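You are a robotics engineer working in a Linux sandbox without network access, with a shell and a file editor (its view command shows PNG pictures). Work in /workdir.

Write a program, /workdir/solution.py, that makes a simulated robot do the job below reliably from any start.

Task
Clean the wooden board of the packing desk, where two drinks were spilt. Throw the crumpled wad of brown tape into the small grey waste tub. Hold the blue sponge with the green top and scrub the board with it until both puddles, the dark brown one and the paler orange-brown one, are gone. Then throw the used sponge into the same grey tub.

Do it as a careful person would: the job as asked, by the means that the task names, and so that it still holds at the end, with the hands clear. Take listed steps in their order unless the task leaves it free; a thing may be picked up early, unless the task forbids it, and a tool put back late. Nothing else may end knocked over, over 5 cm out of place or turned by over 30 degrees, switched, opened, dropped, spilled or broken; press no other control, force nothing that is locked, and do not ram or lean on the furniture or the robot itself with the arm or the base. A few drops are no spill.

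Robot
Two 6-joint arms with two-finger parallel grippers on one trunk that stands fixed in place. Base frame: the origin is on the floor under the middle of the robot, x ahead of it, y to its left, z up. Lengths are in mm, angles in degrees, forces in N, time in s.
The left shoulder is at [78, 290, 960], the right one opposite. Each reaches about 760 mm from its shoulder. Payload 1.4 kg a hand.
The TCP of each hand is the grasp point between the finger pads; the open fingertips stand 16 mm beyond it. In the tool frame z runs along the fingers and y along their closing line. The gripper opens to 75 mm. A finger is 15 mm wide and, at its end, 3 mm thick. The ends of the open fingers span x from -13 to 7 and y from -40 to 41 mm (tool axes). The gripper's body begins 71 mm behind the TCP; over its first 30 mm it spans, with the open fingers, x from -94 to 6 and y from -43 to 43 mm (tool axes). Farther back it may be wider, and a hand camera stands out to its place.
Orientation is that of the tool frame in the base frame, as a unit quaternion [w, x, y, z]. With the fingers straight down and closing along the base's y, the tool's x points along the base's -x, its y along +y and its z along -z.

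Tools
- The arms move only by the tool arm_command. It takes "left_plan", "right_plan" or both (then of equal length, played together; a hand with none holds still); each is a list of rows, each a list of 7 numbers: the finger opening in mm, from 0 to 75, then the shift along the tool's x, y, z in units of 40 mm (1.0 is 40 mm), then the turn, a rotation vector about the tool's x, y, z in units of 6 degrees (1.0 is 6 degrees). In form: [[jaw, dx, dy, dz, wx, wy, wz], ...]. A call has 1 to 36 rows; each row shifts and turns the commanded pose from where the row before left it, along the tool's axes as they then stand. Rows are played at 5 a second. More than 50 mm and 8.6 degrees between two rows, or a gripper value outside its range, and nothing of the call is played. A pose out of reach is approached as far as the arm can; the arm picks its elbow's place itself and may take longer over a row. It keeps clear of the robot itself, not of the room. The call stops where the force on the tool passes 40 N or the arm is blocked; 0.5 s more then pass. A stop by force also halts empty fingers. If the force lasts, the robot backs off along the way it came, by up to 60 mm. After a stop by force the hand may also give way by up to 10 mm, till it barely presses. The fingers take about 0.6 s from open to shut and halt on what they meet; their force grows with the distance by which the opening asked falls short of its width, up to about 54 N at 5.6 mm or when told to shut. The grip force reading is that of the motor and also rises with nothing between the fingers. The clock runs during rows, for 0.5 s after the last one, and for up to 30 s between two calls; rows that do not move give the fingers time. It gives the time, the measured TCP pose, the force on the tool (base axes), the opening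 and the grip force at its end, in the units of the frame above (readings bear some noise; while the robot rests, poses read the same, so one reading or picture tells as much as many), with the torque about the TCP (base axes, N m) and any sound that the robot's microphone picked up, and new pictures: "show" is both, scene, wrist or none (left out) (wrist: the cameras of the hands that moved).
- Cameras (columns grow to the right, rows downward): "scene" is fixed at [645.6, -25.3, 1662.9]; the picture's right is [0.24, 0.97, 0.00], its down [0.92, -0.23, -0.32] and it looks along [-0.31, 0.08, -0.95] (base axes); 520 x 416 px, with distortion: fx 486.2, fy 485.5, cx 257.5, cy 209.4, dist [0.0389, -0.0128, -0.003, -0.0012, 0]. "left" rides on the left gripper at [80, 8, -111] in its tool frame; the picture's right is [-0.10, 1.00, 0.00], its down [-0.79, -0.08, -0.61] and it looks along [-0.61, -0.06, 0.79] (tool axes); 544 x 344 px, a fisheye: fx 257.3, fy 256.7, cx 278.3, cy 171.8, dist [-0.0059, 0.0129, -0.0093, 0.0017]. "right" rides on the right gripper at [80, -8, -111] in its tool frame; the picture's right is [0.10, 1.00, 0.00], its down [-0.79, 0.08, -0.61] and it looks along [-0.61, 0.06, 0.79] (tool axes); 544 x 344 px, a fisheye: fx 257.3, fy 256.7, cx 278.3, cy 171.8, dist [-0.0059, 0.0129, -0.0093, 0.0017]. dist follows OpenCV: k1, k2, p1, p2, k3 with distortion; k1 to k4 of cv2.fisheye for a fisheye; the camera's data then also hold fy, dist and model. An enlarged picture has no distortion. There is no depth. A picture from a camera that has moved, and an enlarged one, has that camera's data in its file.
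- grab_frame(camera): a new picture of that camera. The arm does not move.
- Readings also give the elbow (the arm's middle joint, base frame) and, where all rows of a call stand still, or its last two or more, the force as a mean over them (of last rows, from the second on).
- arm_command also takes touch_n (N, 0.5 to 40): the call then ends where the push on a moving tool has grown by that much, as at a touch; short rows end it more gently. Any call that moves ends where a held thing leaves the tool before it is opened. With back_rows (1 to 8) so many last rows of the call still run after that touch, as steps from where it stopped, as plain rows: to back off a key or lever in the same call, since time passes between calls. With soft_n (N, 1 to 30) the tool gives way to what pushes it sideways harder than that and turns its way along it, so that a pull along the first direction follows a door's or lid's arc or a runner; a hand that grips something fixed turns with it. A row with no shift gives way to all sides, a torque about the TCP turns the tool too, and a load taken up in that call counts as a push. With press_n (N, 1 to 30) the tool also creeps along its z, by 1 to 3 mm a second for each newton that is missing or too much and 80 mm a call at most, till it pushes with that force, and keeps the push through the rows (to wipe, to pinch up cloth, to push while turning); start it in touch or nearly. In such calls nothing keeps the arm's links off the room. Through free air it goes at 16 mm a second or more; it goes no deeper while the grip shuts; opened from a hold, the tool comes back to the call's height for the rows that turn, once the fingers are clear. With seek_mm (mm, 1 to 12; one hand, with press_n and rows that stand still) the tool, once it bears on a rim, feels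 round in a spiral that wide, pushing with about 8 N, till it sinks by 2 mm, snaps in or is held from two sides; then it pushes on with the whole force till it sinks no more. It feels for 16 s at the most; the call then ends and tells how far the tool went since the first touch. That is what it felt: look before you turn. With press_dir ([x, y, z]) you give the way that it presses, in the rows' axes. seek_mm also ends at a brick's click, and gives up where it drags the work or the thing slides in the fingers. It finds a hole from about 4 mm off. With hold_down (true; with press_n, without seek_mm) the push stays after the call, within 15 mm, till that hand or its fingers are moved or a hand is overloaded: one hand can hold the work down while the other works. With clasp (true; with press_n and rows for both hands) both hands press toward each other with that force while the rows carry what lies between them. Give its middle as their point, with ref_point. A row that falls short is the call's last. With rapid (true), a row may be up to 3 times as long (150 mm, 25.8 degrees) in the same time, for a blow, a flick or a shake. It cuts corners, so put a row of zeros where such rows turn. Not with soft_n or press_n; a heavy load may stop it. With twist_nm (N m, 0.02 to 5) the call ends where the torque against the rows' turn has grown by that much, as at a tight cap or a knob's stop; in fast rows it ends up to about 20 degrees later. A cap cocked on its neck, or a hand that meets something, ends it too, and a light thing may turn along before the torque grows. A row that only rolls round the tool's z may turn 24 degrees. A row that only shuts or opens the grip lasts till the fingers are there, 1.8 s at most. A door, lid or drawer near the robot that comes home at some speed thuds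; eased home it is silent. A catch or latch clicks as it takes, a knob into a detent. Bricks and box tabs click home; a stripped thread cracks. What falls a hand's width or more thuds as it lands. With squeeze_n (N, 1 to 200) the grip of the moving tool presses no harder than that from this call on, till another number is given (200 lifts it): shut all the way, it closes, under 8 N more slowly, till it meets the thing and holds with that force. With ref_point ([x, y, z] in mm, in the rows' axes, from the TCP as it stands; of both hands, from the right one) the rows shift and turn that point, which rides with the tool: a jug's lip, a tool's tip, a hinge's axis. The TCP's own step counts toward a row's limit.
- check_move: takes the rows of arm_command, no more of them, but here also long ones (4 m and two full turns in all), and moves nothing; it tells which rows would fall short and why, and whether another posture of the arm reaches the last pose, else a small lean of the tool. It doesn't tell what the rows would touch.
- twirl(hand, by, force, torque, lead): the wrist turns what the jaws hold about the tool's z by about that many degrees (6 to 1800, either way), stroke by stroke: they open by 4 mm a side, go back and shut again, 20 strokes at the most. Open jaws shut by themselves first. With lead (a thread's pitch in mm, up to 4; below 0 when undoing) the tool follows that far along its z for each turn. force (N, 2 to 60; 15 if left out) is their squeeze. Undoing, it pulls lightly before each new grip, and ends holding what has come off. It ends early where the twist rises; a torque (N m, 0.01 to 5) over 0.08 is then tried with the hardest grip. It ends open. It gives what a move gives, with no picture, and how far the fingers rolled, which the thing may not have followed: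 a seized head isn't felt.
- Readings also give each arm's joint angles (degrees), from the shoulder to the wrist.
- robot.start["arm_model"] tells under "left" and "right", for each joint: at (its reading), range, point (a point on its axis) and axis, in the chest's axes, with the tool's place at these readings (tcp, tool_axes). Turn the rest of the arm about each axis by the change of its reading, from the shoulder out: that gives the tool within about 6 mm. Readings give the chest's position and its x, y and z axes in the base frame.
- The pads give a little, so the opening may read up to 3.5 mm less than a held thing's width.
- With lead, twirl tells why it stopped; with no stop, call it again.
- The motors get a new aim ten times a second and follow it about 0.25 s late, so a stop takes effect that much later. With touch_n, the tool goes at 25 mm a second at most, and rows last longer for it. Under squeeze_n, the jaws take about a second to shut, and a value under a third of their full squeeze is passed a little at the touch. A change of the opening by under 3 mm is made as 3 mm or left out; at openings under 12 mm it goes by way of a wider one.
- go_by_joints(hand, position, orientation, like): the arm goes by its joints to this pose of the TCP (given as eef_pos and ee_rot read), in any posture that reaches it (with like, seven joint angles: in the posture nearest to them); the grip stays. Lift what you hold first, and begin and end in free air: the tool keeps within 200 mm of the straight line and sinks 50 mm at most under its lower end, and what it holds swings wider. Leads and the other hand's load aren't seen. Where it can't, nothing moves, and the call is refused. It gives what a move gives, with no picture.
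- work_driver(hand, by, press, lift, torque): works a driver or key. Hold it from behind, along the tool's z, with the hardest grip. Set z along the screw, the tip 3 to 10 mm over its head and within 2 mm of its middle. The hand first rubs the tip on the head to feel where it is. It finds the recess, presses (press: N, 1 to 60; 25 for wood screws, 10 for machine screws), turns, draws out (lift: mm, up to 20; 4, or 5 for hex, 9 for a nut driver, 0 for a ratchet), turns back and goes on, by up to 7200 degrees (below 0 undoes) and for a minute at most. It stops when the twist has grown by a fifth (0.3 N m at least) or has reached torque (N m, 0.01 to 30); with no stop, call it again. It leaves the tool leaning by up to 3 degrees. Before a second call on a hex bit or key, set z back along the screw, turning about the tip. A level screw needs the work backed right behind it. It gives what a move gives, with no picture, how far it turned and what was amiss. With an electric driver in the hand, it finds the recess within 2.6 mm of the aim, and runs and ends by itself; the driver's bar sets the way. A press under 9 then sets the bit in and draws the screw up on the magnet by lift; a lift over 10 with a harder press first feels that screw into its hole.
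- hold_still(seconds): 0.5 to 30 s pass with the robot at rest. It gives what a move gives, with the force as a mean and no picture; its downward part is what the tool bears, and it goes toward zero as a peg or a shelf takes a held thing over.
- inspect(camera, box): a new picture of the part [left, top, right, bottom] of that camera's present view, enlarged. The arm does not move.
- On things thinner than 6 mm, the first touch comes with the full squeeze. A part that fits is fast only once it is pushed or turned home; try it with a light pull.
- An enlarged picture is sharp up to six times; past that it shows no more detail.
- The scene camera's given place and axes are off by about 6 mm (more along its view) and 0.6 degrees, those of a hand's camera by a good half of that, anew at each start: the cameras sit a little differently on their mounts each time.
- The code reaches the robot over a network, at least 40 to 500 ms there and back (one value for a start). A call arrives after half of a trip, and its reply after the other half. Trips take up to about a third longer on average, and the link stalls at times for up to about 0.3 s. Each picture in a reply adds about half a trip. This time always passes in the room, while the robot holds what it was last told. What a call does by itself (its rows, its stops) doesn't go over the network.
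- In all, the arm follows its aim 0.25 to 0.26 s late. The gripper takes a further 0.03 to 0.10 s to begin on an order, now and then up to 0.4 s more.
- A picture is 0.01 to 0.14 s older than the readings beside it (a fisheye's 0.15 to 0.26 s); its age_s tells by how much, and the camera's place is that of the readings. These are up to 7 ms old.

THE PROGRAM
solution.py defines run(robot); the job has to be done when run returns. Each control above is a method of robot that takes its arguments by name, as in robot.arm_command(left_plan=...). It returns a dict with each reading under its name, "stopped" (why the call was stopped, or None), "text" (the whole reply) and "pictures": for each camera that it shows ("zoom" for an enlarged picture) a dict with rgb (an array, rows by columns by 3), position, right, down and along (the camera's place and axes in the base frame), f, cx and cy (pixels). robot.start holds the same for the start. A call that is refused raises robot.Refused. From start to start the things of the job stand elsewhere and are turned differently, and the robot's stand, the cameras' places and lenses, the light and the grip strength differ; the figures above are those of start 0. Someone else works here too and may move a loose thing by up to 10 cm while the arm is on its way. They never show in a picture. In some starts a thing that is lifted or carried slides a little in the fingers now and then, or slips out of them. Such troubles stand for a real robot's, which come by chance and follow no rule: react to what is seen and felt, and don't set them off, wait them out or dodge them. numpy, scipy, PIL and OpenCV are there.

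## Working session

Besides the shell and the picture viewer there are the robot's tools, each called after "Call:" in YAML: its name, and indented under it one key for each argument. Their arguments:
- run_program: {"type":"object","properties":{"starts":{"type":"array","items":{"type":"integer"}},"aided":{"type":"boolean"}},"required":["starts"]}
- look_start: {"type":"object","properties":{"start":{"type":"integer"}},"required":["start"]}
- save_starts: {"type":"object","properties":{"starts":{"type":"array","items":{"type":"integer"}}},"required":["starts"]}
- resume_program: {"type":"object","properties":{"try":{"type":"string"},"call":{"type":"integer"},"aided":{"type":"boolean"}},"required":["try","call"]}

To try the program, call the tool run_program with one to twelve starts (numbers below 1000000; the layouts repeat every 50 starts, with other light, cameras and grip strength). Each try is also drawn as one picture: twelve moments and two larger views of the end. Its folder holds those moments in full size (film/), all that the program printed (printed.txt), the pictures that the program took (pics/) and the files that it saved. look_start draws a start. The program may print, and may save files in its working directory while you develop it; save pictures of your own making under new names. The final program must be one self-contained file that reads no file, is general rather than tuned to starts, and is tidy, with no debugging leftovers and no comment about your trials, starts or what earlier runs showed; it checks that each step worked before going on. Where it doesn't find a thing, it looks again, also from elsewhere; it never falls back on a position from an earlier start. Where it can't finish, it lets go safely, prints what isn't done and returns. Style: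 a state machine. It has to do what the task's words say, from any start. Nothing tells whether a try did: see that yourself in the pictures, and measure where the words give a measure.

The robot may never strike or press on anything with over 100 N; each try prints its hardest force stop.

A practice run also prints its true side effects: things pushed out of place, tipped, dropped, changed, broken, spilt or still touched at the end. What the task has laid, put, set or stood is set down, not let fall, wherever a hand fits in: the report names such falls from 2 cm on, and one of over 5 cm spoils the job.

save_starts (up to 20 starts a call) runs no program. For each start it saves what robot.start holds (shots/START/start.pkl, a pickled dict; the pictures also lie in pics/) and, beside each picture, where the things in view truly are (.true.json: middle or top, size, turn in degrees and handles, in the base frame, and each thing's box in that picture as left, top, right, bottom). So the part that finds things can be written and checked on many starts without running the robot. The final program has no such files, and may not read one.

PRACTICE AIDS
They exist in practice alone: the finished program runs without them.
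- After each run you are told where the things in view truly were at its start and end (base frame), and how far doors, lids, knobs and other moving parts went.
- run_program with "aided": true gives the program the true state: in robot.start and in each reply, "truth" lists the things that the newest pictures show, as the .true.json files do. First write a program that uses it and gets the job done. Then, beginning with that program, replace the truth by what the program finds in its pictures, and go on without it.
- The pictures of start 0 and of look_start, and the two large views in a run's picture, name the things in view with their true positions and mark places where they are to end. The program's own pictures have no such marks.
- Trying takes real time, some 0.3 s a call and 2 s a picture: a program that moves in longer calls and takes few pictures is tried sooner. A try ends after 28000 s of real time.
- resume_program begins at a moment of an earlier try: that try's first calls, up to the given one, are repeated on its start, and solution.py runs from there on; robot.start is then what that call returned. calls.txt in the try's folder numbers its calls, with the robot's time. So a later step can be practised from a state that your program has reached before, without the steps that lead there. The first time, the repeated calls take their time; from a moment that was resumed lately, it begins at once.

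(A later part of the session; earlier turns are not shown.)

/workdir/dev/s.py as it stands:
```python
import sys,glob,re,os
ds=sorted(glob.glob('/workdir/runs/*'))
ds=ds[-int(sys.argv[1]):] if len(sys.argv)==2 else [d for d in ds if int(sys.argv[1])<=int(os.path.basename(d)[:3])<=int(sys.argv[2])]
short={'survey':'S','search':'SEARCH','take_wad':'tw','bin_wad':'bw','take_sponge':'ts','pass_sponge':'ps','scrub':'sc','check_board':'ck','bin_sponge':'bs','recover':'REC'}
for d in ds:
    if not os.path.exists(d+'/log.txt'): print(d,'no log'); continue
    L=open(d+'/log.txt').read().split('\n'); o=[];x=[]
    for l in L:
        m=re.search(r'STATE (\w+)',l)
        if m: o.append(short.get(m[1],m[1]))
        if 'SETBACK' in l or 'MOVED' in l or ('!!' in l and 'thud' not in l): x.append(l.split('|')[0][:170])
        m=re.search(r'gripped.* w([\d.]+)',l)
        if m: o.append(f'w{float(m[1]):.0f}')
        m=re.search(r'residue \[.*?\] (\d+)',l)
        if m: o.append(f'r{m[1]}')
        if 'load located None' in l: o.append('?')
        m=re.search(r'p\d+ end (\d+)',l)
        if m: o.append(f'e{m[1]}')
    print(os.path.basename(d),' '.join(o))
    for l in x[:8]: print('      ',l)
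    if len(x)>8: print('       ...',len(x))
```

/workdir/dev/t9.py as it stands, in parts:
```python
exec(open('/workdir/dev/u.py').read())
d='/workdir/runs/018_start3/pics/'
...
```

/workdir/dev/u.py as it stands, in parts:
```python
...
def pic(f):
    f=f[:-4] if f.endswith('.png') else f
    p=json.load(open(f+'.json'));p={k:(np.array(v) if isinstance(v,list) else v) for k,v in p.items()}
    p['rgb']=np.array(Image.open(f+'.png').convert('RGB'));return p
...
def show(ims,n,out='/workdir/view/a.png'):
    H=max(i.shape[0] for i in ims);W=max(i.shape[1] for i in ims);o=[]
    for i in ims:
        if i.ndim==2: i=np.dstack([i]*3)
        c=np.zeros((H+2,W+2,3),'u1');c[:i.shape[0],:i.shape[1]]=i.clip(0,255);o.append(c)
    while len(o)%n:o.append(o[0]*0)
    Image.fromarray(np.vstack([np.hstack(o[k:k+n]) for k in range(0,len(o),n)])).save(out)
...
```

Call:
run_program:
  starts: [0,6,21,24,22,3]
  aided: true

```text
start 0: the program ran to its end; ended at 314 s after 164 calls; force stops 0; side effects: none; picture: runs/022_start0/film.png
truly, at the start (base frame, mm): tape wad middle [454.0, -75.0, 760.0], turned 140.0 degrees; desk waste tub middle [542.0, -17.0, 780.0], turned -50.0 degrees; sponge middle [402.0, 207.0, 766.0]; near dust flap of the y-series carton middle [312.0, 419.0, 867.0], turned to 142.0 degrees (shut 0.0, open 150.0); y-series carton tuck flap middle [436.0, 452.0, 957.0], turned to 18.0 degrees (shut 4.0, open 90.0); y-series carton lid middle [437.0, 451.0, 904.0], turned to 100.0 degrees (shut 0.0, open 175.0); lot k pouch middle [493.0, 385.0, 772.0]; lot k pouch middle [492.0, 384.0, 763.0]; lot k pouch middle [490.0, 382.0, 754.0]; protective film middle [597.0, 278.0, 756.0], its own corners [[516.0, 239.0, 756.0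], [568.0, 194.0, 756.0], [672.0, 313.0, 756.0], [619.0, 358.0, 756.0]], 100% lying open; filmed phone screen middle [594.0, 276.0, 754.0], turned -41.0 degrees; tuck-top y-series carton middle [396.0, 495.0, 801.0], turned -47.0 degrees; bare phone screen middle [655.0, 210.0, 754.0], turned -48.0 degrees; silicone work mat middle [668.0, 216.0, 751.0], turned -44.0 degrees
truly, at the end (base frame, mm): desk waste tub middle [535.0, 68.0, 780.0], turned -49.0 degrees; sponge middle [532.0, 72.0, 780.0]; near dust flap of the y-series carton middle [312.0, 419.0, 867.0], turned to 142.0 degrees (shut 0.0, open 150.0); y-series carton tuck flap middle [436.0, 452.0, 957.0], turned to 18.0 degrees (shut 4.0, open 90.0); y-series carton lid middle [437.0, 451.0, 904.0], turned to 100.0 degrees (shut 0.0, open 175.0); tuck-top y-series carton middle [396.0, 495.0, 801.0], turned -47.0 degrees; lot k pouch middle [493.0, 385.0, 772.0]; ink pad middle [247.0, 559.0, 756.0], turned -45.0 degrees; lot k pouch middle [492.0, 384.0, 763.0]; lot k pouch middle [490.0, 382.0, 754.0]; rubber stamp middle [311.0, 622.0, 789.0], turned -45.0 degrees; protective film middle [597.0, 278.0, 756.0], its own corners [[516.0, 239.0, 756.0], [568.0, 194.0, 756.0], [672.0, 313.0, 756.0], [619.0, 358.0, 756.0]], 100% lying open; filmed phone screen middle [594.0, 276.0, 754.0], turned -41.0 degrees
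truly, parts that move: near dust flap of the y-series carton turns from 0 (shut) to 150 (open) degrees: 142 at the start, 142 to 142 on the way, 142 at the end; y-series carton tuck flap turns from 4 (shut) to 90 (open) degrees: 18 at the start, 18 to 18 on the way, 18 at the end; y-series carton lid turns from 0 (shut) to 175 (open) degrees: 100 at the start, 100 to 100 on the way, 100 at the end; far dust flap of the y-series carton turns from 0 (shut) to 150 (open) degrees: 142 at the start, 142 to 142 on the way, 142 at the end; tester switch turns from -12 (shut) to 12 (open) degrees: -12 at the start, -12 to -12 on the way, -12 at the end; contact bar turns from 0 (shut) to 110 (open) degrees: 110 at the start, 110 to 110 on the way, 110 at the end
bin_wad: the right arm stopped: stopped in row 4 (right hand): the held thing left the tool; the commanded pose is now the measured one
Done.

start 6: the program ran to its end; ended at 281 s after 127 calls; force stops 0; side effects: none; picture: runs/022_start6/film.png
truly, at the start (base frame, mm): tape wad middle [554.0, -142.0, 760.0], turned -9.0 degrees; desk waste tub middle [652.0, -3.0, 780.0], turned 46.0 degrees; sponge middle [452.0, 213.0, 766.0]; near dust flap of the y-series carton middle [348.0, 383.0, 867.0], turned to 142.0 degrees (shut 0.0, open 150.0); y-series carton tuck flap middle [471.0, 417.0, 957.0], turned to 18.0 degrees (shut 4.0, open 90.0); y-series carton lid middle [473.0, 415.0, 904.0], turned to 100.0 degrees (shut 0.0, open 175.0); lot k pouch middle [528.0, 350.0, 772.0]; lot k pouch middle [527.0, 349.0, 763.0]; lot k pouch middle [526.0, 347.0, 754.0]; tuck-top y-series carton middle [431.0, 460.0, 801.0], turned -47.0 degrees; protective film middle [632.0, 243.0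, 756.0], its own corners [[552.0, 204.0, 756.0], [604.0, 158.0, 756.0], [707.0, 277.0, 756.0], [655.0, 323.0, 756.0]], 100% lying open; filmed phone screen middle [629.0, 240.0, 754.0], turned -41.0 degrees
truly, at the end (base frame, mm): tape wad middle [680.0, -39.0, 761.0], turned 55.0 degrees; desk waste tub middle [653.0, -1.0, 780.0], turned 45.0 degrees; sponge middle [648.0, 14.0, 770.0]; near dust flap of the y-series carton middle [348.0, 383.0, 867.0], turned to 142.0 degrees (shut 0.0, open 150.0); y-series carton tuck flap middle [471.0, 417.0, 957.0], turned to 18.0 degrees (shut 4.0, open 90.0); y-series carton lid middle [473.0, 415.0, 904.0], turned to 100.0 degrees (shut 0.0, open 175.0); tuck-top y-series carton middle [431.0, 460.0, 801.0], turned -47.0 degrees; ink pad middle [283.0, 523.0, 756.0], turned -45.0 degrees; far dust flap of the y-series carton middle [513.0, 537.0, 867.0], turned to 142.0 degrees (shut 0.0, open 150.0); rubber stamp middle [346.0, 587.0, 789.0], turned -45.0 degrees; lot k pouch middle [528.0, 350.0, 772.0]; lot k pouch middle [527.0, 349.0, 763.0]; lot k pouch middle [526.0, 347.0, 754.0]; batch card middle [431.0, 672.0, 750.0], turned -45.0 degrees
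truly, parts that move: near dust flap of the y-series carton turns from 0 (shut) to 150 (open) degrees: 142 at the start, 142 to 142 on the way, 142 at the end; y-series carton tuck flap turns from 4 (shut) to 90 (open) degrees: 18 at the start, 18 to 18 on the way, 18 at the end; y-series carton lid turns from 0 (shut) to 175 (open) degrees: 100 at the start, 100 to 100 on the way, 100 at the end; far dust flap of the y-series carton turns from 0 (shut) to 150 (open) degrees: 142 at the start, 142 to 142 on the way, 142 at the end; contact bar turns from 0 (shut) to 110 (open) degrees: 110 at the start, 110 to 110 on the way, 110 at the end; tester switch turns from -12 (shut) to 12 (open) degrees: -12 at the start, -12 to -12 on the way, -12 at the end
Done.

start 21: the program ran to its end; ended at 235 s after 111 calls; force stops 0; side effects: none; picture: runs/022_start21/film.png
truly, at the start (base frame, mm): tape wad middle [428.0, 96.0, 760.0], turned -146.0 degrees; desk waste tub middle [485.0, 38.0, 780.0], turned 135.0 degrees; sponge middle [368.0, 172.0, 766.0]; near dust flap of the y-series carton middle [242.0, 419.0, 867.0], turned to 142.0 degrees (shut 0.0, open 150.0); y-series carton tuck flap middle [365.0, 452.0, 957.0], turned to 18.0 degrees (shut 4.0, open 90.0); y-series carton lid middle [366.0, 451.0, 904.0], turned to 100.0 degrees (shut 0.0, open 175.0); protective film middle [526.0, 278.0, 756.0], its own corners [[445.0, 239.0, 756.0], [498.0, 194.0, 756.0], [601.0, 313.0, 756.0], [549.0, 358.0, 756.0]], 100% lying open; filmed phone screen middle [523.0, 276.0, 754.0], turned -41.0 degrees; lot k pouch middle [422.0, 385.0, 772.0]; lot k pouch middle [421.0, 384.0, 763.0]; lot k pouch middle [419.0, 382.0, 754.0];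 bare phone screen middle [585.0, 210.0, 754.0], turned -48.0 degrees; silicone work mat middle [597.0, 216.0, 751.0], turned -44.0 degrees; tuck-top y-series carton middle [325.0, 495.0, 801.0], turned -47.0 degrees; lot h pouch middle [664.0, 144.0, 756.0]
truly, at the end (base frame, mm): tape wad middle [430.0, 78.0, 757.0], turned -135.0 degrees; desk waste tub middle [485.0, 38.0, 780.0], turned 135.0 degrees; sponge middle [368.0, 172.0, 766.0]; y-series carton tuck flap middle [365.0, 452.0, 957.0], turned to 18.0 degrees (shut 4.0, open 90.0); y-series carton lid middle [366.0, 451.0, 904.0], turned to 100.0 degrees (shut 0.0, open 175.0); near dust flap of the y-series carton middle [242.0, 419.0, 867.0], turned to 142.0 degrees (shut 0.0, open 150.0); far dust flap of the y-series carton middle [407.0, 573.0, 867.0], turned to 142.0 degrees (shut 0.0, open 150.0); tuck-top y-series carton middle [325.0, 495.0, 801.0], turned -47.0 degrees; lot k pouch middle [422.0, 385.0, 772.0]; lot k pouch middle [421.0, 384.0, 763.0]; lot k pouch middle [419.0, 382.0, 754.0]; ink pad middle [177.0, 559.0, 756.0], turned -45.0 degrees; rubber stamp middle [240.0, 622.0, 789.0], turned -45.0 degrees; protective film middle [526.0, 278.0, 756.0], its own corners [[445.0, 239.0, 756.0], [498.0, 194.0, 756.0], [601.0, 313.0, 756.0], [549.0, 358.0, 756.0]], 100% lying open; filmed phone screen middle [523.0, 276.0, 754.0], turned -41.0 degrees; kitchen scale tare button middle [593.0, 530.0, 769.0], slid to -0.0 (shut 0.0, open 2.0)
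truly, parts that move: near dust flap of the y-series carton turns from 0 (shut) to 150 (open) degrees: 142 at the start, 142 to 142 on the way, 142 at the end; y-series carton tuck flap turns from 4 (shut) to 90 (open) degrees: 18 at the start, 18 to 18 on the way, 18 at the end; y-series carton lid turns from 0 (shut) to 175 (open) degrees: 100 at the start, 100 to 100 on the way, 100 at the end; far dust flap of the y-series carton turns from 0 (shut) to 150 (open) degrees: 142 at the start, 142 to 142 on the way, 142 at the end; kitchen scale tare button slides from 0 (shut) to 2 (open) mm: -0 at the start, -0 to -0 on the way, -0 at the end
bin_wad: the right arm stopped: stopped in row 6 (right hand): the held thing left the tool; the commanded pose is now the measured one
not in sight: the wad
take_wad: the wad is not where it was
not in sight: the wad
take_wad: the wad is not where it was
not in sight: the wad
take_wad: the wad is not where it was
not in sight: the wad
Not done: the wad is not in the tub; the board is not clean; the sponge is not in the tub

start 24: the program ran to its end; ended at 289 s after 135 calls; force stops 0; side effects: none; picture: runs/022_start24/film.png
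truly, at the start (base frame, mm): tape wad middle [559.0, -62.0, 760.0], turned 129.0 degrees; desk waste tub middle [673.0, 13.0, 780.0], turned -41.0 degrees; sponge middle [591.0, 122.0, 766.0]; near dust flap of the y-series carton middle [383.0, 419.0, 867.0], turned to 142.0 degrees (shut 0.0, open 150.0); y-series carton tuck flap middle [507.0, 452.0, 957.0], turned to 18.0 degrees (shut 4.0, open 90.0); y-series carton lid middle [508.0, 451.0, 904.0], turned to 100.0 degrees (shut 0.0, open 175.0); lot k pouch middle [563.0, 385.0, 772.0]; lot k pouch middle [562.0, 384.0, 763.0]; lot k pouch middle [561.0, 382.0, 754.0]; tuck-top y-series carton middle [466.0, 495.0, 801.0], turned -47.0 degrees
truly, at the end (base frame, mm): tape wad middle [651.0, 21.0, 765.0], turned 151.0 degrees; desk waste tub middle [673.0, 13.0, 780.0], turned -41.0 degrees; sponge middle [680.0, 4.0, 782.0]; near dust flap of the y-series carton middle [383.0, 419.0, 867.0], turned to 142.0 degrees (shut 0.0, open 150.0); y-series carton lid middle [508.0, 451.0, 904.0], turned to 100.0 degrees (shut 0.0, open 175.0); tuck-top y-series carton middle [466.0, 495.0, 801.0], turned -47.0 degrees; lot k pouch middle [563.0, 385.0, 772.0]; lot k pouch middle [562.0, 384.0, 763.0]; lot k pouch middle [561.0, 382.0, 754.0]
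truly, parts that move: near dust flap of the y-series carton turns from 0 (shut) to 150 (open) degrees: 142 at the start, 142 to 142 on the way, 142 at the end; y-series carton tuck flap turns from 4 (shut) to 90 (open) degrees: 18 at the start, 18 to 18 on the way, 18 at the end; y-series carton lid turns from 0 (shut) to 175 (open) degrees: 100 at the start, 100 to 100 on the way, 100 at the end; far dust flap of the y-series carton turns from 0 (shut) to 150 (open) degrees: 142 at the start, 142 to 142 on the way, 142 at the end; contact bar turns from 0 (shut) to 110 (open) degrees: 110 at the start, 110 to 110 on the way, 110 at the end; tester switch turns from -12 (shut) to 12 (open) degrees: -12 at the start, -12 to -12 on the way, -12 at the end; test key slides from 0 (shut) to 2 (open) mm: -0 at the start, -0 to -0 on the way, -0 at the end
Done.

start 22: the program ran to its end; ended at 253 s after 140 calls; force stops 1, the hardest at 40 N; side effects: none; picture: runs/022_start22/film.png
truly, at the start (base frame, mm): tape wad middle [490.0, 10.0, 760.0], turned 165.0 degrees; desk waste tub middle [587.0, 35.0, 780.0], turned 45.0 degrees; sponge middle [451.0, 194.0, 766.0]; near dust flap of the y-series carton middle [313.0, 419.0, 867.0], turned to 142.0 degrees (shut 0.0, open 150.0); y-series carton tuck flap middle [436.0, 452.0, 957.0], turned to 18.0 degrees (shut 4.0, open 90.0); y-series carton lid middle [437.0, 451.0, 904.0], turned to 100.0 degrees (shut 0.0, open 175.0); lot k pouch middle [493.0, 385.0, 772.0]; lot k pouch middle [492.0, 384.0, 763.0]; lot k pouch middle [490.0, 382.0, 754.0]; protective film middle [597.0, 278.0, 756.0], its own corners [[516.0, 239.0, 756.0], [568.0, 194.0, 756.0], [672.0, 313.0, 756.0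], [620.0, 358.0, 756.0]], 100% lying open; filmed phone screen middle [594.0, 276.0, 754.0], turned -41.0 degrees; tuck-top y-series carton middle [396.0, 495.0, 801.0], turned -47.0 degrees; bare phone screen middle [655.0, 210.0, 754.0], turned -48.0 degrees; silicone work mat middle [668.0, 216.0, 751.0], turned -44.0 degrees
truly, at the end (base frame, mm): desk waste tub middle [592.0, 28.0, 780.0], turned 49.0 degrees; sponge middle [592.0, 24.0, 784.0]; near dust flap of the y-series carton middle [313.0, 419.0, 867.0], turned to 142.0 degrees (shut 0.0, open 150.0); y-series carton tuck flap middle [436.0, 452.0, 957.0], turned to 18.0 degrees (shut 4.0, open 90.0); y-series carton lid middle [437.0, 451.0, 904.0], turned to 100.0 degrees (shut 0.0, open 175.0); tuck-top y-series carton middle [396.0, 495.0, 801.0], turned -47.0 degrees; far dust flap of the y-series carton middle [478.0, 573.0, 867.0], turned to 142.0 degrees (shut 0.0, open 150.0); ink pad middle [247.0, 559.0, 756.0], turned -45.0 degrees; lot k pouch middle [493.0, 385.0, 772.0]; lot k pouch middle [492.0, 384.0, 763.0]; lot k pouch middle [490.0, 382.0, 754.0]; rubber stamp middle [311.0, 622.0, 789.0], turned -45.0 degrees; protective film middle [597.0, 278.0, 756.0], its own corners [[516.0, 239.0, 756.0], [568.0, 194.0, 756.0], [672.0, 313.0, 756.0], [620.0, 358.0, 756.0]], 100% lying open; filmed phone screen middle [594.0, 276.0, 754.0], turned -41.0 degrees; batch card middle [396.0, 707.0, 750.0], turned -45.0 degrees
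truly, parts that move: near dust flap of the y-series carton turns from 0 (shut) to 150 (open) degrees: 142 at the start, 142 to 142 on the way, 142 at the end; y-series carton tuck flap turns from 4 (shut) to 90 (open) degrees: 18 at the start, 18 to 18 on the way, 18 at the end; y-series carton lid turns from 0 (shut) to 175 (open) degrees: 100 at the start, 100 to 100 on the way, 100 at the end; far dust flap of the y-series carton turns from 0 (shut) to 150 (open) degrees: 142 at the start, 142 to 142 on the way, 142 at the end; tester switch turns from -12 (shut) to 12 (open) degrees: -12 at the start, -12 to -12 on the way, -12 at the end
scrub: the right arm stopped: stopped in row 3 (right hand): the force on the tool passed its limit at 40 N (the readings are from after the stop); the commanded pose is now the measured one
Done.

start 3: the program ran to its end; ended at 346 s after 160 calls; force stops 0; side effects: none; picture: runs/022_start3/film.png
truly, at the start (base frame, mm): tape wad middle [403.0, -13.0, 760.0], turned 153.0 degrees; desk waste tub middle [547.0, 78.0, 780.0], turned -54.0 degrees; sponge middle [436.0, 158.0, 766.0]; near dust flap of the y-series carton middle [277.0, 454.0, 867.0], turned to 142.0 degrees (shut 0.0, open 150.0); y-series carton tuck flap middle [401.0, 487.0, 957.0], turned to 18.0 degrees (shut 4.0, open 90.0); y-series carton lid middle [402.0, 486.0, 904.0], turned to 100.0 degrees (shut 0.0, open 175.0); lot k pouch middle [458.0, 420.0, 772.0]; lot k pouch middle [457.0, 420.0, 763.0]; lot k pouch middle [455.0, 417.0, 754.0]; protective film middle [561.0, 313.0, 756.0], its own corners [[481.0, 274.0, 756.0], [533.0, 229.0, 756.0], [636.0, 348.0, 756.0], [584.0, 393.0, 756.0]], 100% lying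 open; filmed phone screen middle [559.0, 311.0, 754.0], turned -41.0 degrees; tuck-top y-series carton middle [361.0, 530.0, 801.0], turned -47.0 degrees; bare phone screen middle [620.0, 245.0, 754.0], turned -48.0 degrees; silicone work mat middle [633.0, 251.0, 751.0], turned -44.0 degrees
truly, at the end (base frame, mm): desk waste tub middle [547.0, 78.0, 780.0], turned -54.0 degrees; sponge middle [555.0, 71.0, 780.0]; y-series carton tuck flap middle [401.0, 487.0, 957.0], turned to 18.0 degrees (shut 4.0, open 90.0); near dust flap of the y-series carton middle [277.0, 454.0, 867.0], turned to 142.0 degrees (shut 0.0, open 150.0); y-series carton lid middle [402.0, 486.0, 904.0], turned to 100.0 degrees (shut 0.0, open 175.0); tuck-top y-series carton middle [361.0, 530.0, 801.0], turned -47.0 degrees; lot k pouch middle [458.0, 420.0, 772.0]; lot k pouch middle [457.0, 420.0, 763.0]; lot k pouch middle [455.0, 417.0, 754.0]; ink pad middle [212.0, 594.0, 756.0], turned -45.0 degrees; protective film middle [561.0, 313.0, 756.0], its own corners [[481.0, 274.0, 756.0], [533.0, 229.0, 756.0], [636.0, 348.0, 756.0], [584.0, 393.0, 756.0]], 100% lying open; filmed phone screen middle [559.0, 311.0, 754.0], turned -41.0 degrees; bare phone screen middle [620.0, 245.0, 754.0], turned -48.0 degrees
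truly, parts that move: near dust flap of the y-series carton turns from 0 (shut) to 150 (open) degrees: 142 at the start, 142 to 142 on the way, 142 at the end; y-series carton tuck flap turns from 4 (shut) to 90 (open) degrees: 18 at the start, 18 to 18 on the way, 18 at the end; y-series carton lid turns from 0 (shut) to 175 (open) degrees: 100 at the start, 100 to 100 on the way, 100 at the end; far dust flap of the y-series carton turns from 0 (shut) to 150 (open) degrees: 142 at the start, 142 to 142 on the way, 142 at the end; contact bar turns from 0 (shut) to 110 (open) degrees: 110 at the start, 110 to 110 on the way, 110 at the end
Done.
```

```bash
cd /workdir && python3 dev/s.py 22 22; cut -c1-250 runs/022_start21/log.txt | head -34; echo; cut -c1-250 runs/022_start0/log.txt | head -42 | grep -v '  td'
```

```text
022_start0 S tw w21 bw REC S tw w25 bw S ts ps w31 S ts w34 sc sc ck r0 r0 bs S e0 e0
         !! 24 stopped in row 4 (right hand): the held thing left the tool; the commanded pose is now the measured one
       #24 t37 p5 SETBACK the right arm stopped: stopped in row 4 (right hand): the held thing left the tool; the commanded pose is now the measured one 
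022_start21 S tw w22 bw REC S SEARCH tw REC S SEARCH tw REC S SEARCH tw REC S
         !! 22 stopped in row 6 (right hand): the held thing left the tool; the commanded pose is now the measured one
       #22 t42 p5 SETBACK the right arm stopped: stopped in row 6 (right hand): the held thing left the tool; the commanded pose is now the measured one 
         !! 40 right hand out of reach, approached as far as the arm can: row 16 (row 16: joint 4 at its end (1 is at the shoulder); short by 19.0 mm and 3.0 degrees)
       #51 t98 p21 SETBACK the wad is not where it was 
         !! 67 right hand out of reach, approached as far as the arm can: row 16 (row 16: joint 4 at its end (1 is at the shoulder); short by 17.0 mm and 3.0 degrees)
       #78 t157 p37 SETBACK the wad is not where it was 
         !! 94 right hand out of reach, approached as far as the arm can: row 16 (row 16: joint 4 at its end (1 is at the shoulder); short by 11.0 mm and 2.0 degrees)
       #105 t216 p53 SETBACK the wad is not where it was 
022_start22 S tw w28 bw bw S ts w36 sc REC sc sc ck r0 r0 bs S e0 e0
       #28 t44 p6 TUB MOVED 
         !! 72 stopped in row 3 (right hand): the force on the tool passed its limit at 40 N (the readings are from after the stop); the commanded pose is now the measured one
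       #72 t109 p20 SETBACK the right arm stopped: stopped in row 3 (right hand): the force on the tool passed its limit at 40 N (the readings are from after the stop); the comm
022_start24 S tw w25 bw S ts ps w20 S ts w37 sc sc ck r0 r0 bs S e0 e0
022_start3 S tw w25 bw S ts ps w32 S ts w34 sc sc ck r137 r0 sc ck r0 r0 bs S e0 e0
022_start6 S tw w24 bw S ts w34 sc ? sc ck r0 r259 sc ck r0 r0 bs S e0 e0
#0 t0 p0 STATE survey 
#3 t7 p1 survey Box([468.2  52.3] yaw 45 foot 750.0) Box([349.4 186.3] yaw 31 foot 750.0) Box([411.3 112.3] yaw 37 foot 750.0) <[304.   70.3] [ 528.1 -120.4]> |r [ 268. -439.  999.] [-30.2  11.7  -0.4] w74.9 F[-3.6  4.  -3.6]
#3 t7 p1 STATE take_wad 
#3 t7 p1 wad plan Pose([407.9 117.2 774. ] [ 35.6  35.  -10. ]) 48.02 Pose([362.9 117.2 766.9] [ 35.6  35.  -10. ]) |r [ 268. -439.  999.] [-30.2  11.7  -0.4] w74.9 F[-3.6  4.  -3.6]
#5 t14 p2 wad seen Box([423.1  94.5] yaw 31 foot 750.0) |r [376.7  92.2 868.9] [35.  35.2 -9.7] w47.9 F[-1.5 -5.1  0.7] T:wad[428.  96. 760.]
   td [377.1 101.7 770.4] 7.48 7.28 [0.  0.  2.4]
   td [377.3 102.  765.2] 10.08 7.28 [-0.6 -1.7  4.1]
   td [377.3 101.9 764.9] 14.98 7.28 [-2.1 -3.5  6. ]
#11 t22 p2 felt -1.96 |r [377.3 101.9 764.9] [35.2 35.7 -9.8] w0.0 F[-2.1 -3.5  6. ] T:wad[428.  96. 760.]
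#15 t29 p3 wad seen Box([427.3  93.8] yaw 32 foot 748.0) |r [421.5 101.2 838.7] [ 35.2  35.9 -10.1] w47.5 F[-0.2  0.8  1.1] T:wad[428.  96. 760.]
#17 t31 p4 wad seen Box([426.4  92.3] yaw 32 foot 748.0) |r [422.9 100.2 807. ] [ 35.2  35.9 -10. ] w47.5 F[-1.6 -1.1  2. ] T:wad[428.  96. 760.]
#19 t34 p4 down Pose([422.9  97.2 772.1] [ 35.6  35.  -10. ]) |r [424.4  98.7 772.2] [ 35.2  35.9 -10. ] w47.5 F[-1.2 -0.6  2.2] T:wad[428.  96. 760.]
#21 t38 p5 gripped |r [424.2  97.5 769.8] [ 35.3  35.5 -10. ] w21.7 F[-2.9 -3.5  1.3] T:wad[426.  99. 761.]
#21 t38 p5 STATE bin_wad 
#21 t38 p5 drop Pose([484.6  30.7 842. ] [38.1 35.5  0. ]) |r [424.2  97.5 769.8] [ 35.3  35.5 -10. ] w21.7 F[-2.9 -3.5  1.3] T:wad[426.  99. 761.]
  !! 22 stopped in row 6 (right hand): the held thing left the tool; the commanded pose is now the measured one
#22 t42 p5 SETBACK the right arm stopped: stopped in row 6 (right hand): the held thing left the tool; the commanded pose is now the measured one |r [421.   94.2 820.5] [ 35.7  34.1 -10.3] w0.0 F[-0.3  0.3 -0.2] T:wad[430.  78. 757.]
#22 t42 p5 STATE recover 
#26 t52 p5 let go |r [419.7  92.6 859.1] [ 36.   33.  -10.5] w0.8 F[ 2.4  3.2 -0.6] T:wad[430.  78. 757.]
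#26 t52 p5 STATE survey 
#29 t58 p6 survey Box([468.4  52. ] yaw 45 foot 750.0) Box([349.4 186.3] yaw 31 foot 750.0) None <[304.   70.3] [ 528.1 -120.4]> |r [ 269.6 -441.2  998.4] [-30.1  11.8  -0.3] w0.8 F[-3.7  3.3 -3.3]
#30 t58 p7 in tub False False |r [ 269.6 -441.2  998.4] [-30.1  11.8  -0.3] w0.8 F[-3.7  3.3 -3.3]
#30 t58 p7 STATE search 
  !! 40 right hand out of reach, approached as far as the arm can: row 16 (row 16: joint 4 at its end (1 is at the shoulder); short by 19.0 mm and 3.0 degrees)
#48 t88 p19 search Box([468.4  52. ] yaw 45 foot 750.0) Box([349.4 186.3] yaw 31 foot 750.0) Box([422.2  79.1] yaw 45 foot 750.0) <[304.   70.3] [ 528.1 -120.4]> |l [ 297.9  390.5 1029. ] [20.  18.1  0.9] w74.9 F[-0.8 -2.8 -4.2]
#49 t88 p20 in tub False False |l [ 297.9  390.5 1029. ] [20.  18.1  0.9] w74.9 F[-0.8 -2.8 -4.2]
#49 t88 p20 STATE take_wad 
#49 t88 p20 wad plan Pose([422.2  79.1 776.5] [137.3  15.  -10. ]) 75.00 Pose([365.8  99.6 767. ] [137.3  15.  -10. ]) |l [ 297.9  390.5 1029. ] [20.  18.1  0.9] w74.9 F[-0.8 -2.8 -4.2]
#51 t98 p21 wad seen None |r [459.3  41.8 868.8] [134.7  14.8 -10.6] w74.9 F[-5.3 -5.4 -0.6] T:wad[430.  78. 757.] T:tub[485.  38. 780.]
#51 t98 p21 SETBACK the wad is not where it was |r [459.3  41.8 868.8] [134.7  14.8 -10.6] w74.9 F[-5.3 -5.4 -0.6] T:wad[430.  78. 757.] T:tub[485.  38. 780.]
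#51 t98 p21 STATE recover 
#54 t109 p21 let go |r [457.   43.5 913.1] [135.4  15.1 -10.1] w0.0 F[-0.9 -0.5 -0.3] T:wad[430.  78. 757.] T:tub[485.  38. 780.]
#54 t109 p21 STATE survey 
#56 t116 p22 survey Box([468.5  52. ] yaw 45 foot 750.0) Box([349.4 186.3] yaw 31 foot 750.0) None <[304.   70.3] [ 528.1 -120.4]> |r [ 262.1 -438.   996.6] [-31.2  12.3  -0.1] w0.0 F[2.5 0.4 0.6]

#0 t0 p0 STATE survey 
#3 t6 p1 survey Box([531.2  -7.9] yaw 40 foot 750.0) Box([392.  214.7] yaw -17 foot 750.0) Box([443.5 -67.2] yaw -42 foot 750.0) <[380.9  64.9] [ 602.1 -123.5]> |r [ 265.1 -440.1  997.3] [-30.4  11.2  -0.5] w75.0 F[-3.2  3.1 -2.1]
#3 t6 p1 STATE take_wad 
#3 t6 p1 wad plan Pose([439.8 -71.9 774.4] [-38.8  25.   10. ]) 48.15 Pose([399.8  -2.6 767.2] [-38.8  25.   10. ]) |r [ 265.1 -440.1  997.3] [-30.4  11.2  -0.5] w75.0 F[-3.2  3.1 -2.1]
#5 t12 p2 wad seen Box([446.3 -82.2] yaw -34 foot 750.0) |r [416.3 -57.4 865.9] [-38.6  24.5   9.8] w47.9 F[-4.2 -3.   0. ] T:wad[454. -75. 760.]
#11 t19 p2 felt -5.09 |r [403.5 -15.6 762.1] [-38.5  24.9  10.4] w0.0 F[-2.3 -1.3  6.2]
#15 t25 p3 wad seen Box([444.9 -85.3] yaw -34 foot 744.9) |r [445.3 -85.9 841. ] [-39.1  25.3  10.6] w47.8 F[ 0.2 -0.4  2. ] T:wad[454. -75. 760.]
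#17 t27 p4 wad seen Box([448.8 -82.1] yaw -33 foot 744.9) |r [442.1 -89.8 804.8] [-39.   25.4  10.5] w47.8 F[-0.2  0.6  1.9] T:wad[454. -75. 760.]
#21 t31 p4 down Pose([445.  -86.8 769.3] [-38.8  25.   10. ]) |r [448.5 -84.3 768.9] [-38.8  25.4  10.4] w47.8 F[ 0.2 -0.3  1. ] T:wad[454. -75. 760.]
#23 t35 p5 gripped |r [447.7 -83.8 767.5] [-38.7  25.2  10.5] w21.4 F[0.6 0.1 2.4] T:wad[453. -78. 760.]
#23 t35 p5 STATE bin_wad 
#23 t35 p5 drop Pose([535.2 -20.9 839.7] [30.2 25.2  0. ]) |r [447.7 -83.8 767.5] [-38.7  25.2  10.5] w21.4 F[0.6 0.1 2.4] T:wad[453. -78. 760.]
  !! 24 stopped in row 4 (right hand): the held thing left the tool; the commanded pose is now the measured one
#24 t37 p5 SETBACK the right arm stopped: stopped in row 4 (right hand): the held thing left the tool; the commanded pose is now the measured one |r [443.1 -86.8 800.6] [-38.8  24.6   9.3] w0.0 F[ 0.  -1.   0.6] T:wad[451. -81. 760.]
#24 t37 p5 STATE recover 
#28 t48 p5 let go |r [440.8 -87.7 842.5] [-38.7  24.3   8.4] w0.0 F[ 0.4  0.5 -0.9] T:wad[451. -81. 760.]
#28 t48 p5 STATE survey 
#31 t51 p6 survey Box([524.6  76.5] yaw 41 foot 750.0) Box([392.1 215.1] yaw -17 foot 750.0) Box([440.8 -71.8] yaw -46 foot 750.0) <[380.9  64.9] [ 602.1 -123.5]> |r [ 269.3 -438.1 1000.3] [-30.3  12.2  -0.3] w0.0 F[-2.1  1.6 -2.9]
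#32 t51 p7 in tub False False |r [ 269.3 -438.1 1000.3] [-30.3  12.2  -0.3] w0.0 F[-2.1  1.6 -2.9]
#32 t51 p7 STATE take_wad 
#32 t51 p7 wad plan Pose([440.8 -71.8 770.5] [-46.1  25.    0. ]) 56.00 Pose([483.1 -56.4 767.5] [-46.1  25.    0. ]) |r [ 269.3 -438.1 1000.3] [-30.3  12.2  -0.3] w0.0 F[-2.1  1.6 -2.9]
#34 t57 p8 wad seen Box([447.2 -92.1] yaw -39 foot 744.9) |r [426.  -67.6 865.7] [-45.6  24.5   0. ] w55.9 F[-3.5 -4.  -0.1] T:wad[451. -81. 760.]
#39 t64 p8 felt -2.96 |r [491.8 -73.1 764.5] [-46.3  25.2   0.9] w0.0 F[-0.7  0.8  4.9] T:wad[451. -81. 760.]
#43 t69 p9 wad seen Box([444.8 -90.2] yaw -39 foot 747.0) |r [449.1 -90.8 840.8] [-46.   25.    0.8] w55.6 F[ 0.6 -0.3  0.7] T:wad[451. -81. 760.]
#45 t72 p10 wad seen Box([444.7 -85.5] yaw -39 foot 747.0) |r [446.1 -91.7 802.4] [-46.1  25.    0.6] w55.6 F[ 0.5 -1.6  1.5] T:wad[451. -81. 760.]
#49 t76 p10 down Pose([444.7 -85.5 767.5] [-46.1  25.    0. ]) |r [446.7 -81.8 766.4] [-46.   24.9   0.7] w55.6 F[-0.4 -0.6  1.5] T:wad[451. -81. 760.]
#51 t80 p11 gripped |r [446.1 -83.2 764.5] [-46.   25.1   0.3] w24.8 F[2.  1.4 1.5] T:wad[450. -82. 760.]
#51 t80 p11 STATE bin_wad 
#51 t80 p11 drop Pose([526.9  61.6 840. ] [37.8 41.1  0. ]) |r [446.1 -83.2 764.5] [-46.   25.1   0.3] w24.8 F[2.  1.4 1.5] T:wad[450. -82. 760.]
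#55 t88 p12 release Pose([526.9  61.6 840. ] [37.8 41.1  0. ]) |r [529.5  64.4 846.3] [37.7 41.8 -0. ] w24.8 F[-0.1  0.4  3. ] T:wad[527.  75. 849.] T:tub[535.  68. 780.]
#58 t98 p12 let go |r [527.2  62.7 883.9] [37.8 40.2  0.1] w0.0 F[ 1.4  0.4 -0.6] T:wad[521.  68. 764.] T:tub[535.  68. 780.]
#58 t98 p12 STATE survey 
#60 t102 p13 survey Box([524.6  76.5] yaw 41 foot 750.0) Box([392.  215.2] yaw -17 foot 750.0) None <[380.9  64.9] [ 602.1 -123.5]> |r [ 270.1 -438.3  999.8] [-30.1  12.1   0. ] w0.0 F[-2.   0.2 -2.2]
#61 t102 p14 in tub True False |r [ 270.1 -438.3  999.8] [-30.1  12.1   0. ] w0.0 F[-2.   0.2 -2.2]
#61 t102 p14 STATE take_sponge 
#61 t102 p14 STATE pass_sponge 
#61 t102 p14 stage Pose([386.3 216.9 777.5] [-16.6  25.    0. ]) Pose([388.8 214.9 777.5] [57.4 25.   0. ]) |r [ 270.1 -438.3  999.8] [-30.1  12.1   0. ] w0.0 F[-2.   0.2 -2.2]
```

```bash
cd /workdir && python3 - <<'EOF'
exec(open('/workdir/dev/u.py').read())
ims=[]
for d,k in [('022_start0',4),('022_start0',8),('022_start21',4),('022_start22',4),('022_start3',4),('022_start6',4)]:
    f=sorted(glob.glob(f'runs/{d}/pics/*_right.png'))[k]; p=pic(f)
    im=(255*(p['rgb']/255)**.6).astype('u1')[80:240,180:380]
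    im=cv2.resize(im,None,fx=2.6,fy=2.6,interpolation=cv2.INTER_CUBIC); cv2.putText(im,d+' '+os.path.basename(f),(5,20),0,.6,(255,255,0)); ims.append(im)
show(ims,3)
EOF
cut -c1-250 runs/022_start22/log.txt | grep -v '  td' | sed -n 3,45p
```

```text
#3 t6 p1 STATE take_wad 
#3 t6 p1 wad plan Pose([472.6  19.9 770.5] [16.8 25.   0. ]) 64.74 Pose([464.8 -24.4 767.5] [16.8 25.   0. ]) |r [ 266.8 -438.   996.9] [-30.1  11.5  -0.4] w75.0 F[-2.9  4.  -3.1]
#5 t13 p2 wad seen Box([497.4  34.4] yaw -5 foot 750.0) |r [448.2   9.1 868.4] [16.6 25.2  0.4] w65.1 F[-4.2 -4.8 -1.3] T:wad[490.  10. 760.]
#10 t20 p2 felt 6.74 |r [493.2  -7.6 774.2] [16.6 25.8 -0.1] w0.0 F[2.8 1.6 5.4] T:wad[490.  10. 760.]
#15 t26 p3 wad seen Box([489.7  27.4] yaw -8 foot 756.7) |r [497.4  34.8 842.2] [17.  25.3  0.6] w65.1 F[0.6 0.9 1.2] T:wad[490.  10. 760.]
#17 t28 p4 wad seen Box([488.8  25.9] yaw -4 foot 756.7) |r [485.8  25.8 795.8] [16.9 23.8 -0. ] w65.1 F[ 5.9  5.6 -1.3] T:wad[490.  10. 760.]
#22 t34 p4 down Pose([488.8  25.9 777.2] [16.8 25.   0. ]) |r [492.   30.  776.3] [16.8 25.7  0.7] w65.1 F[-1.2 -1.1  2.8] T:wad[490.  10. 760.]
#24 t38 p5 gripped |r [491.9  30.3 775.9] [17.1 25.7  0.6] w28.1 F[-4.1 -3.1  2.7] T:wad[485.  18. 760.]
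#24 t38 p5 STATE bin_wad 
#24 t38 p5 drop Pose([582.2  50.5 852.4] [33.9 49.7  0. ]) |r [491.9  30.3 775.9] [17.1 25.7  0.6] w28.1 F[-4.1 -3.1  2.7] T:wad[485.  18. 760.]
#28 t44 p6 TUB MOVED |r [582.2  52.6 859.4] [34.  50.5 -0.1] w28.1 F[-2.5 -0.4  2. ] T:wad[579.  44. 833.] T:tub[593.  27. 780.]
#31 t49 p7 STATE bin_wad 
#31 t49 p7 drop Pose([588.1  43.  852.4] [33.  49.7  0. ]) |r [377.8  64.5 865.4] [49.3 25.3  0.2] w28.1 F[ 5.1  4.4 -0.8] T:wad[375.  44. 847.]
#35 t55 p8 release Pose([588.1  43.  852.4] [33.  49.7  0. ]) |r [590.4  47.  860.2] [33.5 50.5  0. ] w28.1 F[-0.7 -0.5  1.4] T:wad[587.  39. 833.] T:tub[593.  27. 780.]
#38 t65 p8 let go |r [587.9  43.4 895. ] [33.1 48.6  0.1] w0.0 F[-0.9 -1.  -2.1] T:wad[568.  36. 764.] T:tub[593.  27. 780.]
#38 t65 p8 STATE survey 
#40 t69 p9 survey Box([575.  39.] yaw -41 foot 750.0) Box([431.5 205.1] yaw 29 foot 750.0) None <[374.3  63.8] [ 597.8 -123. ]> |r [ 269.9 -440.8  999.6] [-30.2  12.3  -0.2] w0.0 F[ 0.2  0.9 -1.5]
#41 t69 p10 in tub True False |r [ 269.9 -440.8  999.6] [-30.2  12.3  -0.2] w0.0 F[ 0.2  0.9 -1.5]
#41 t69 p10 STATE take_sponge 
#45 t76 p13 sponge seen <Box([434.7 211.7] yaw 26 foot 797.3) m0.42 l2.4> |r [399.5 180.6 874. ] [28.4 45.3  0.3] w74.8 F[-3.3 -6.4  0.3] T:sponge[451. 194. 766.]
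#47 t79 p14 sponge seen <Box([436.4 207. ] yaw 25 foot 795.4) m0.27 l1.7> |r [427.7 208.7 843.1] [27.  45.8  1.9] w74.8 F[-0.3  0.9  1.1] T:sponge[451. 194. 766.]
#54 t86 p14 felt -6.24 Pose([430.9 203.3 798.6] [25.  45.   1.5]) |r [431.7 205.6 782.4] [25.5 45.6  2.2] w74.5 F[-5.6 -7.5  4. ] T:sponge[451. 194. 766.]
#55 t88 p14 down |r [428.7 200.  785.1] [25.4 44.   1.1] w74.8 F[ 0.2 -0.3 -3.5] T:sponge[451. 194. 766.]
#57 t94 p15 gripped |r [430.9 201.1 791.8] [25.3 44.4  1.1] w35.9 F[-0.3  1.  -1.3] T:sponge[454. 192. 768.]
#57 t94 p15 STATE scrub 
#61 t98 p17 load located [-5.2 -1.3] [ 4.8  0.7 15.2] |r [359.5  49.8 817.4] [34.  38.7  0.8] w34.9 F[ 3.8  5.8 -2.8] T:sponge[379.  42. 795.]
#65 t101 p19 load located [-0.6  0.7] [-0.4 -0.6 15.2] |r [354.5  44.7 817.6] [34.1 38.6  0.8] w34.9 F[ 2.9  3.4 -1.8] T:sponge[375.  37. 795.]
#70 t107 p19 down [374.3  63.8] Pose([368.8  56.9 791.8] [34.2 44.4  1.1]) 12 [74.8 82.2] |r [360.6  53.  779.3] [34.  41.8  1.2] w35.3 F[-3.2 -4.8 11.8] T:sponge[382.  44. 766.]
  !! 72 stopped in row 3 (right hand): the force on the tool passed its limit at 40 N (the readings are from after the stop); the commanded pose is now the measured one
#72 t109 p20 SETBACK the right arm stopped: stopped in row 3 (right hand): the force on the tool passed its limit at 40 N (the readings are from after the stop); the commanded pose is now the measured one |r [367.9  57.6 782.5] [34.4 40.8  0.5] w34.9
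#72 t109 p20 STATE recover 
#74 t114 p20 STATE scrub 
#77 t116 p22 load located [-3.6 10.3] [-1.1  0.1 15.2] |r [355.2  59.3 819.7] [-0.4 38.9  1.5] w34.6 F[-1.8 -5.8  0.5] T:sponge[382.  40. 801.]
#80 t117 p24 load located [ 0.1 -0. ] [-4.7 10.5 15.2] |r [351.9  70.4 819.9] [-0.3 38.9  1.6] w34.6 F[-2.7 -8.4  0.6] T:sponge[379.  51. 801.]
#85 t124 p24 down [374.3  63.8] Pose([369.1  73.4 791.8] [-0.8 44.4  1.1]) 12 [45.9 88.6] |r [356.1  76.2 777. ] [-1.1 40.5  1.7] w35.1 F[-2.2 -0.7  7.2] T:sponge[383.  56. 766.]
#88 t134 p25 rubbed 15.20 |r [364.   70.  776.1] [-1.7 42.3  1.4] w32.5 F[-2.1 -7.1  7.6] T:sponge[393.  48. 766.]
#90 t144 p25 rubbed 15.60 |r [363.4  87.2 776.5] [-0.7 41.9  4. ] w32.5 F[1.2 4.2 5.3] T:sponge[390.  69. 766.]
#92 t154 p25 rubbed 15.40 |r [362.1  69.1 776.3] [-1.8 42.   1. ] w32.5 F[-1.1 -6.3  7.2] T:sponge[391.  47. 766.]
#94 t164 p25 rubbed 15.90 |r [363.   85.8 776.8] [-1.  41.7  3.8] w31.5 F[1.1 3.7 5.6] T:sponge[390.  66. 766.]
#95 t165 p25 STATE scrub 
#99 t171 p27 load located [ 16.4 -27.7] [-4.6 10.4 15.2] |r [ 586.8 -135.6  820.1] [68.1 39.4  0.7] w31.1 F[5.1 0.9 0.3] T:sponge[ 590. -124.  801.]
#102 t172 p29 load located [ 0.1 -1.4] [ 11.7 -17.3  15.2] |r [ 602.1 -164.   820.2] [68.  39.3  0.8] w31.1 F[-14.9   0.1  -0.3] T:sponge[ 605. -151.  801.]
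#106 t178 p29 down [ 597.8 -123. ] Pose([ 608.5 -147.1  791.8] [68.2 44.4  1.1]) 12 [64.  65.1] |r [ 606.5 -161.   778. ] [68.4 40.1  0.4] w31.3 F[-1.9 -1.9  5.3] T:sponge[ 609. -151.  767.]
```

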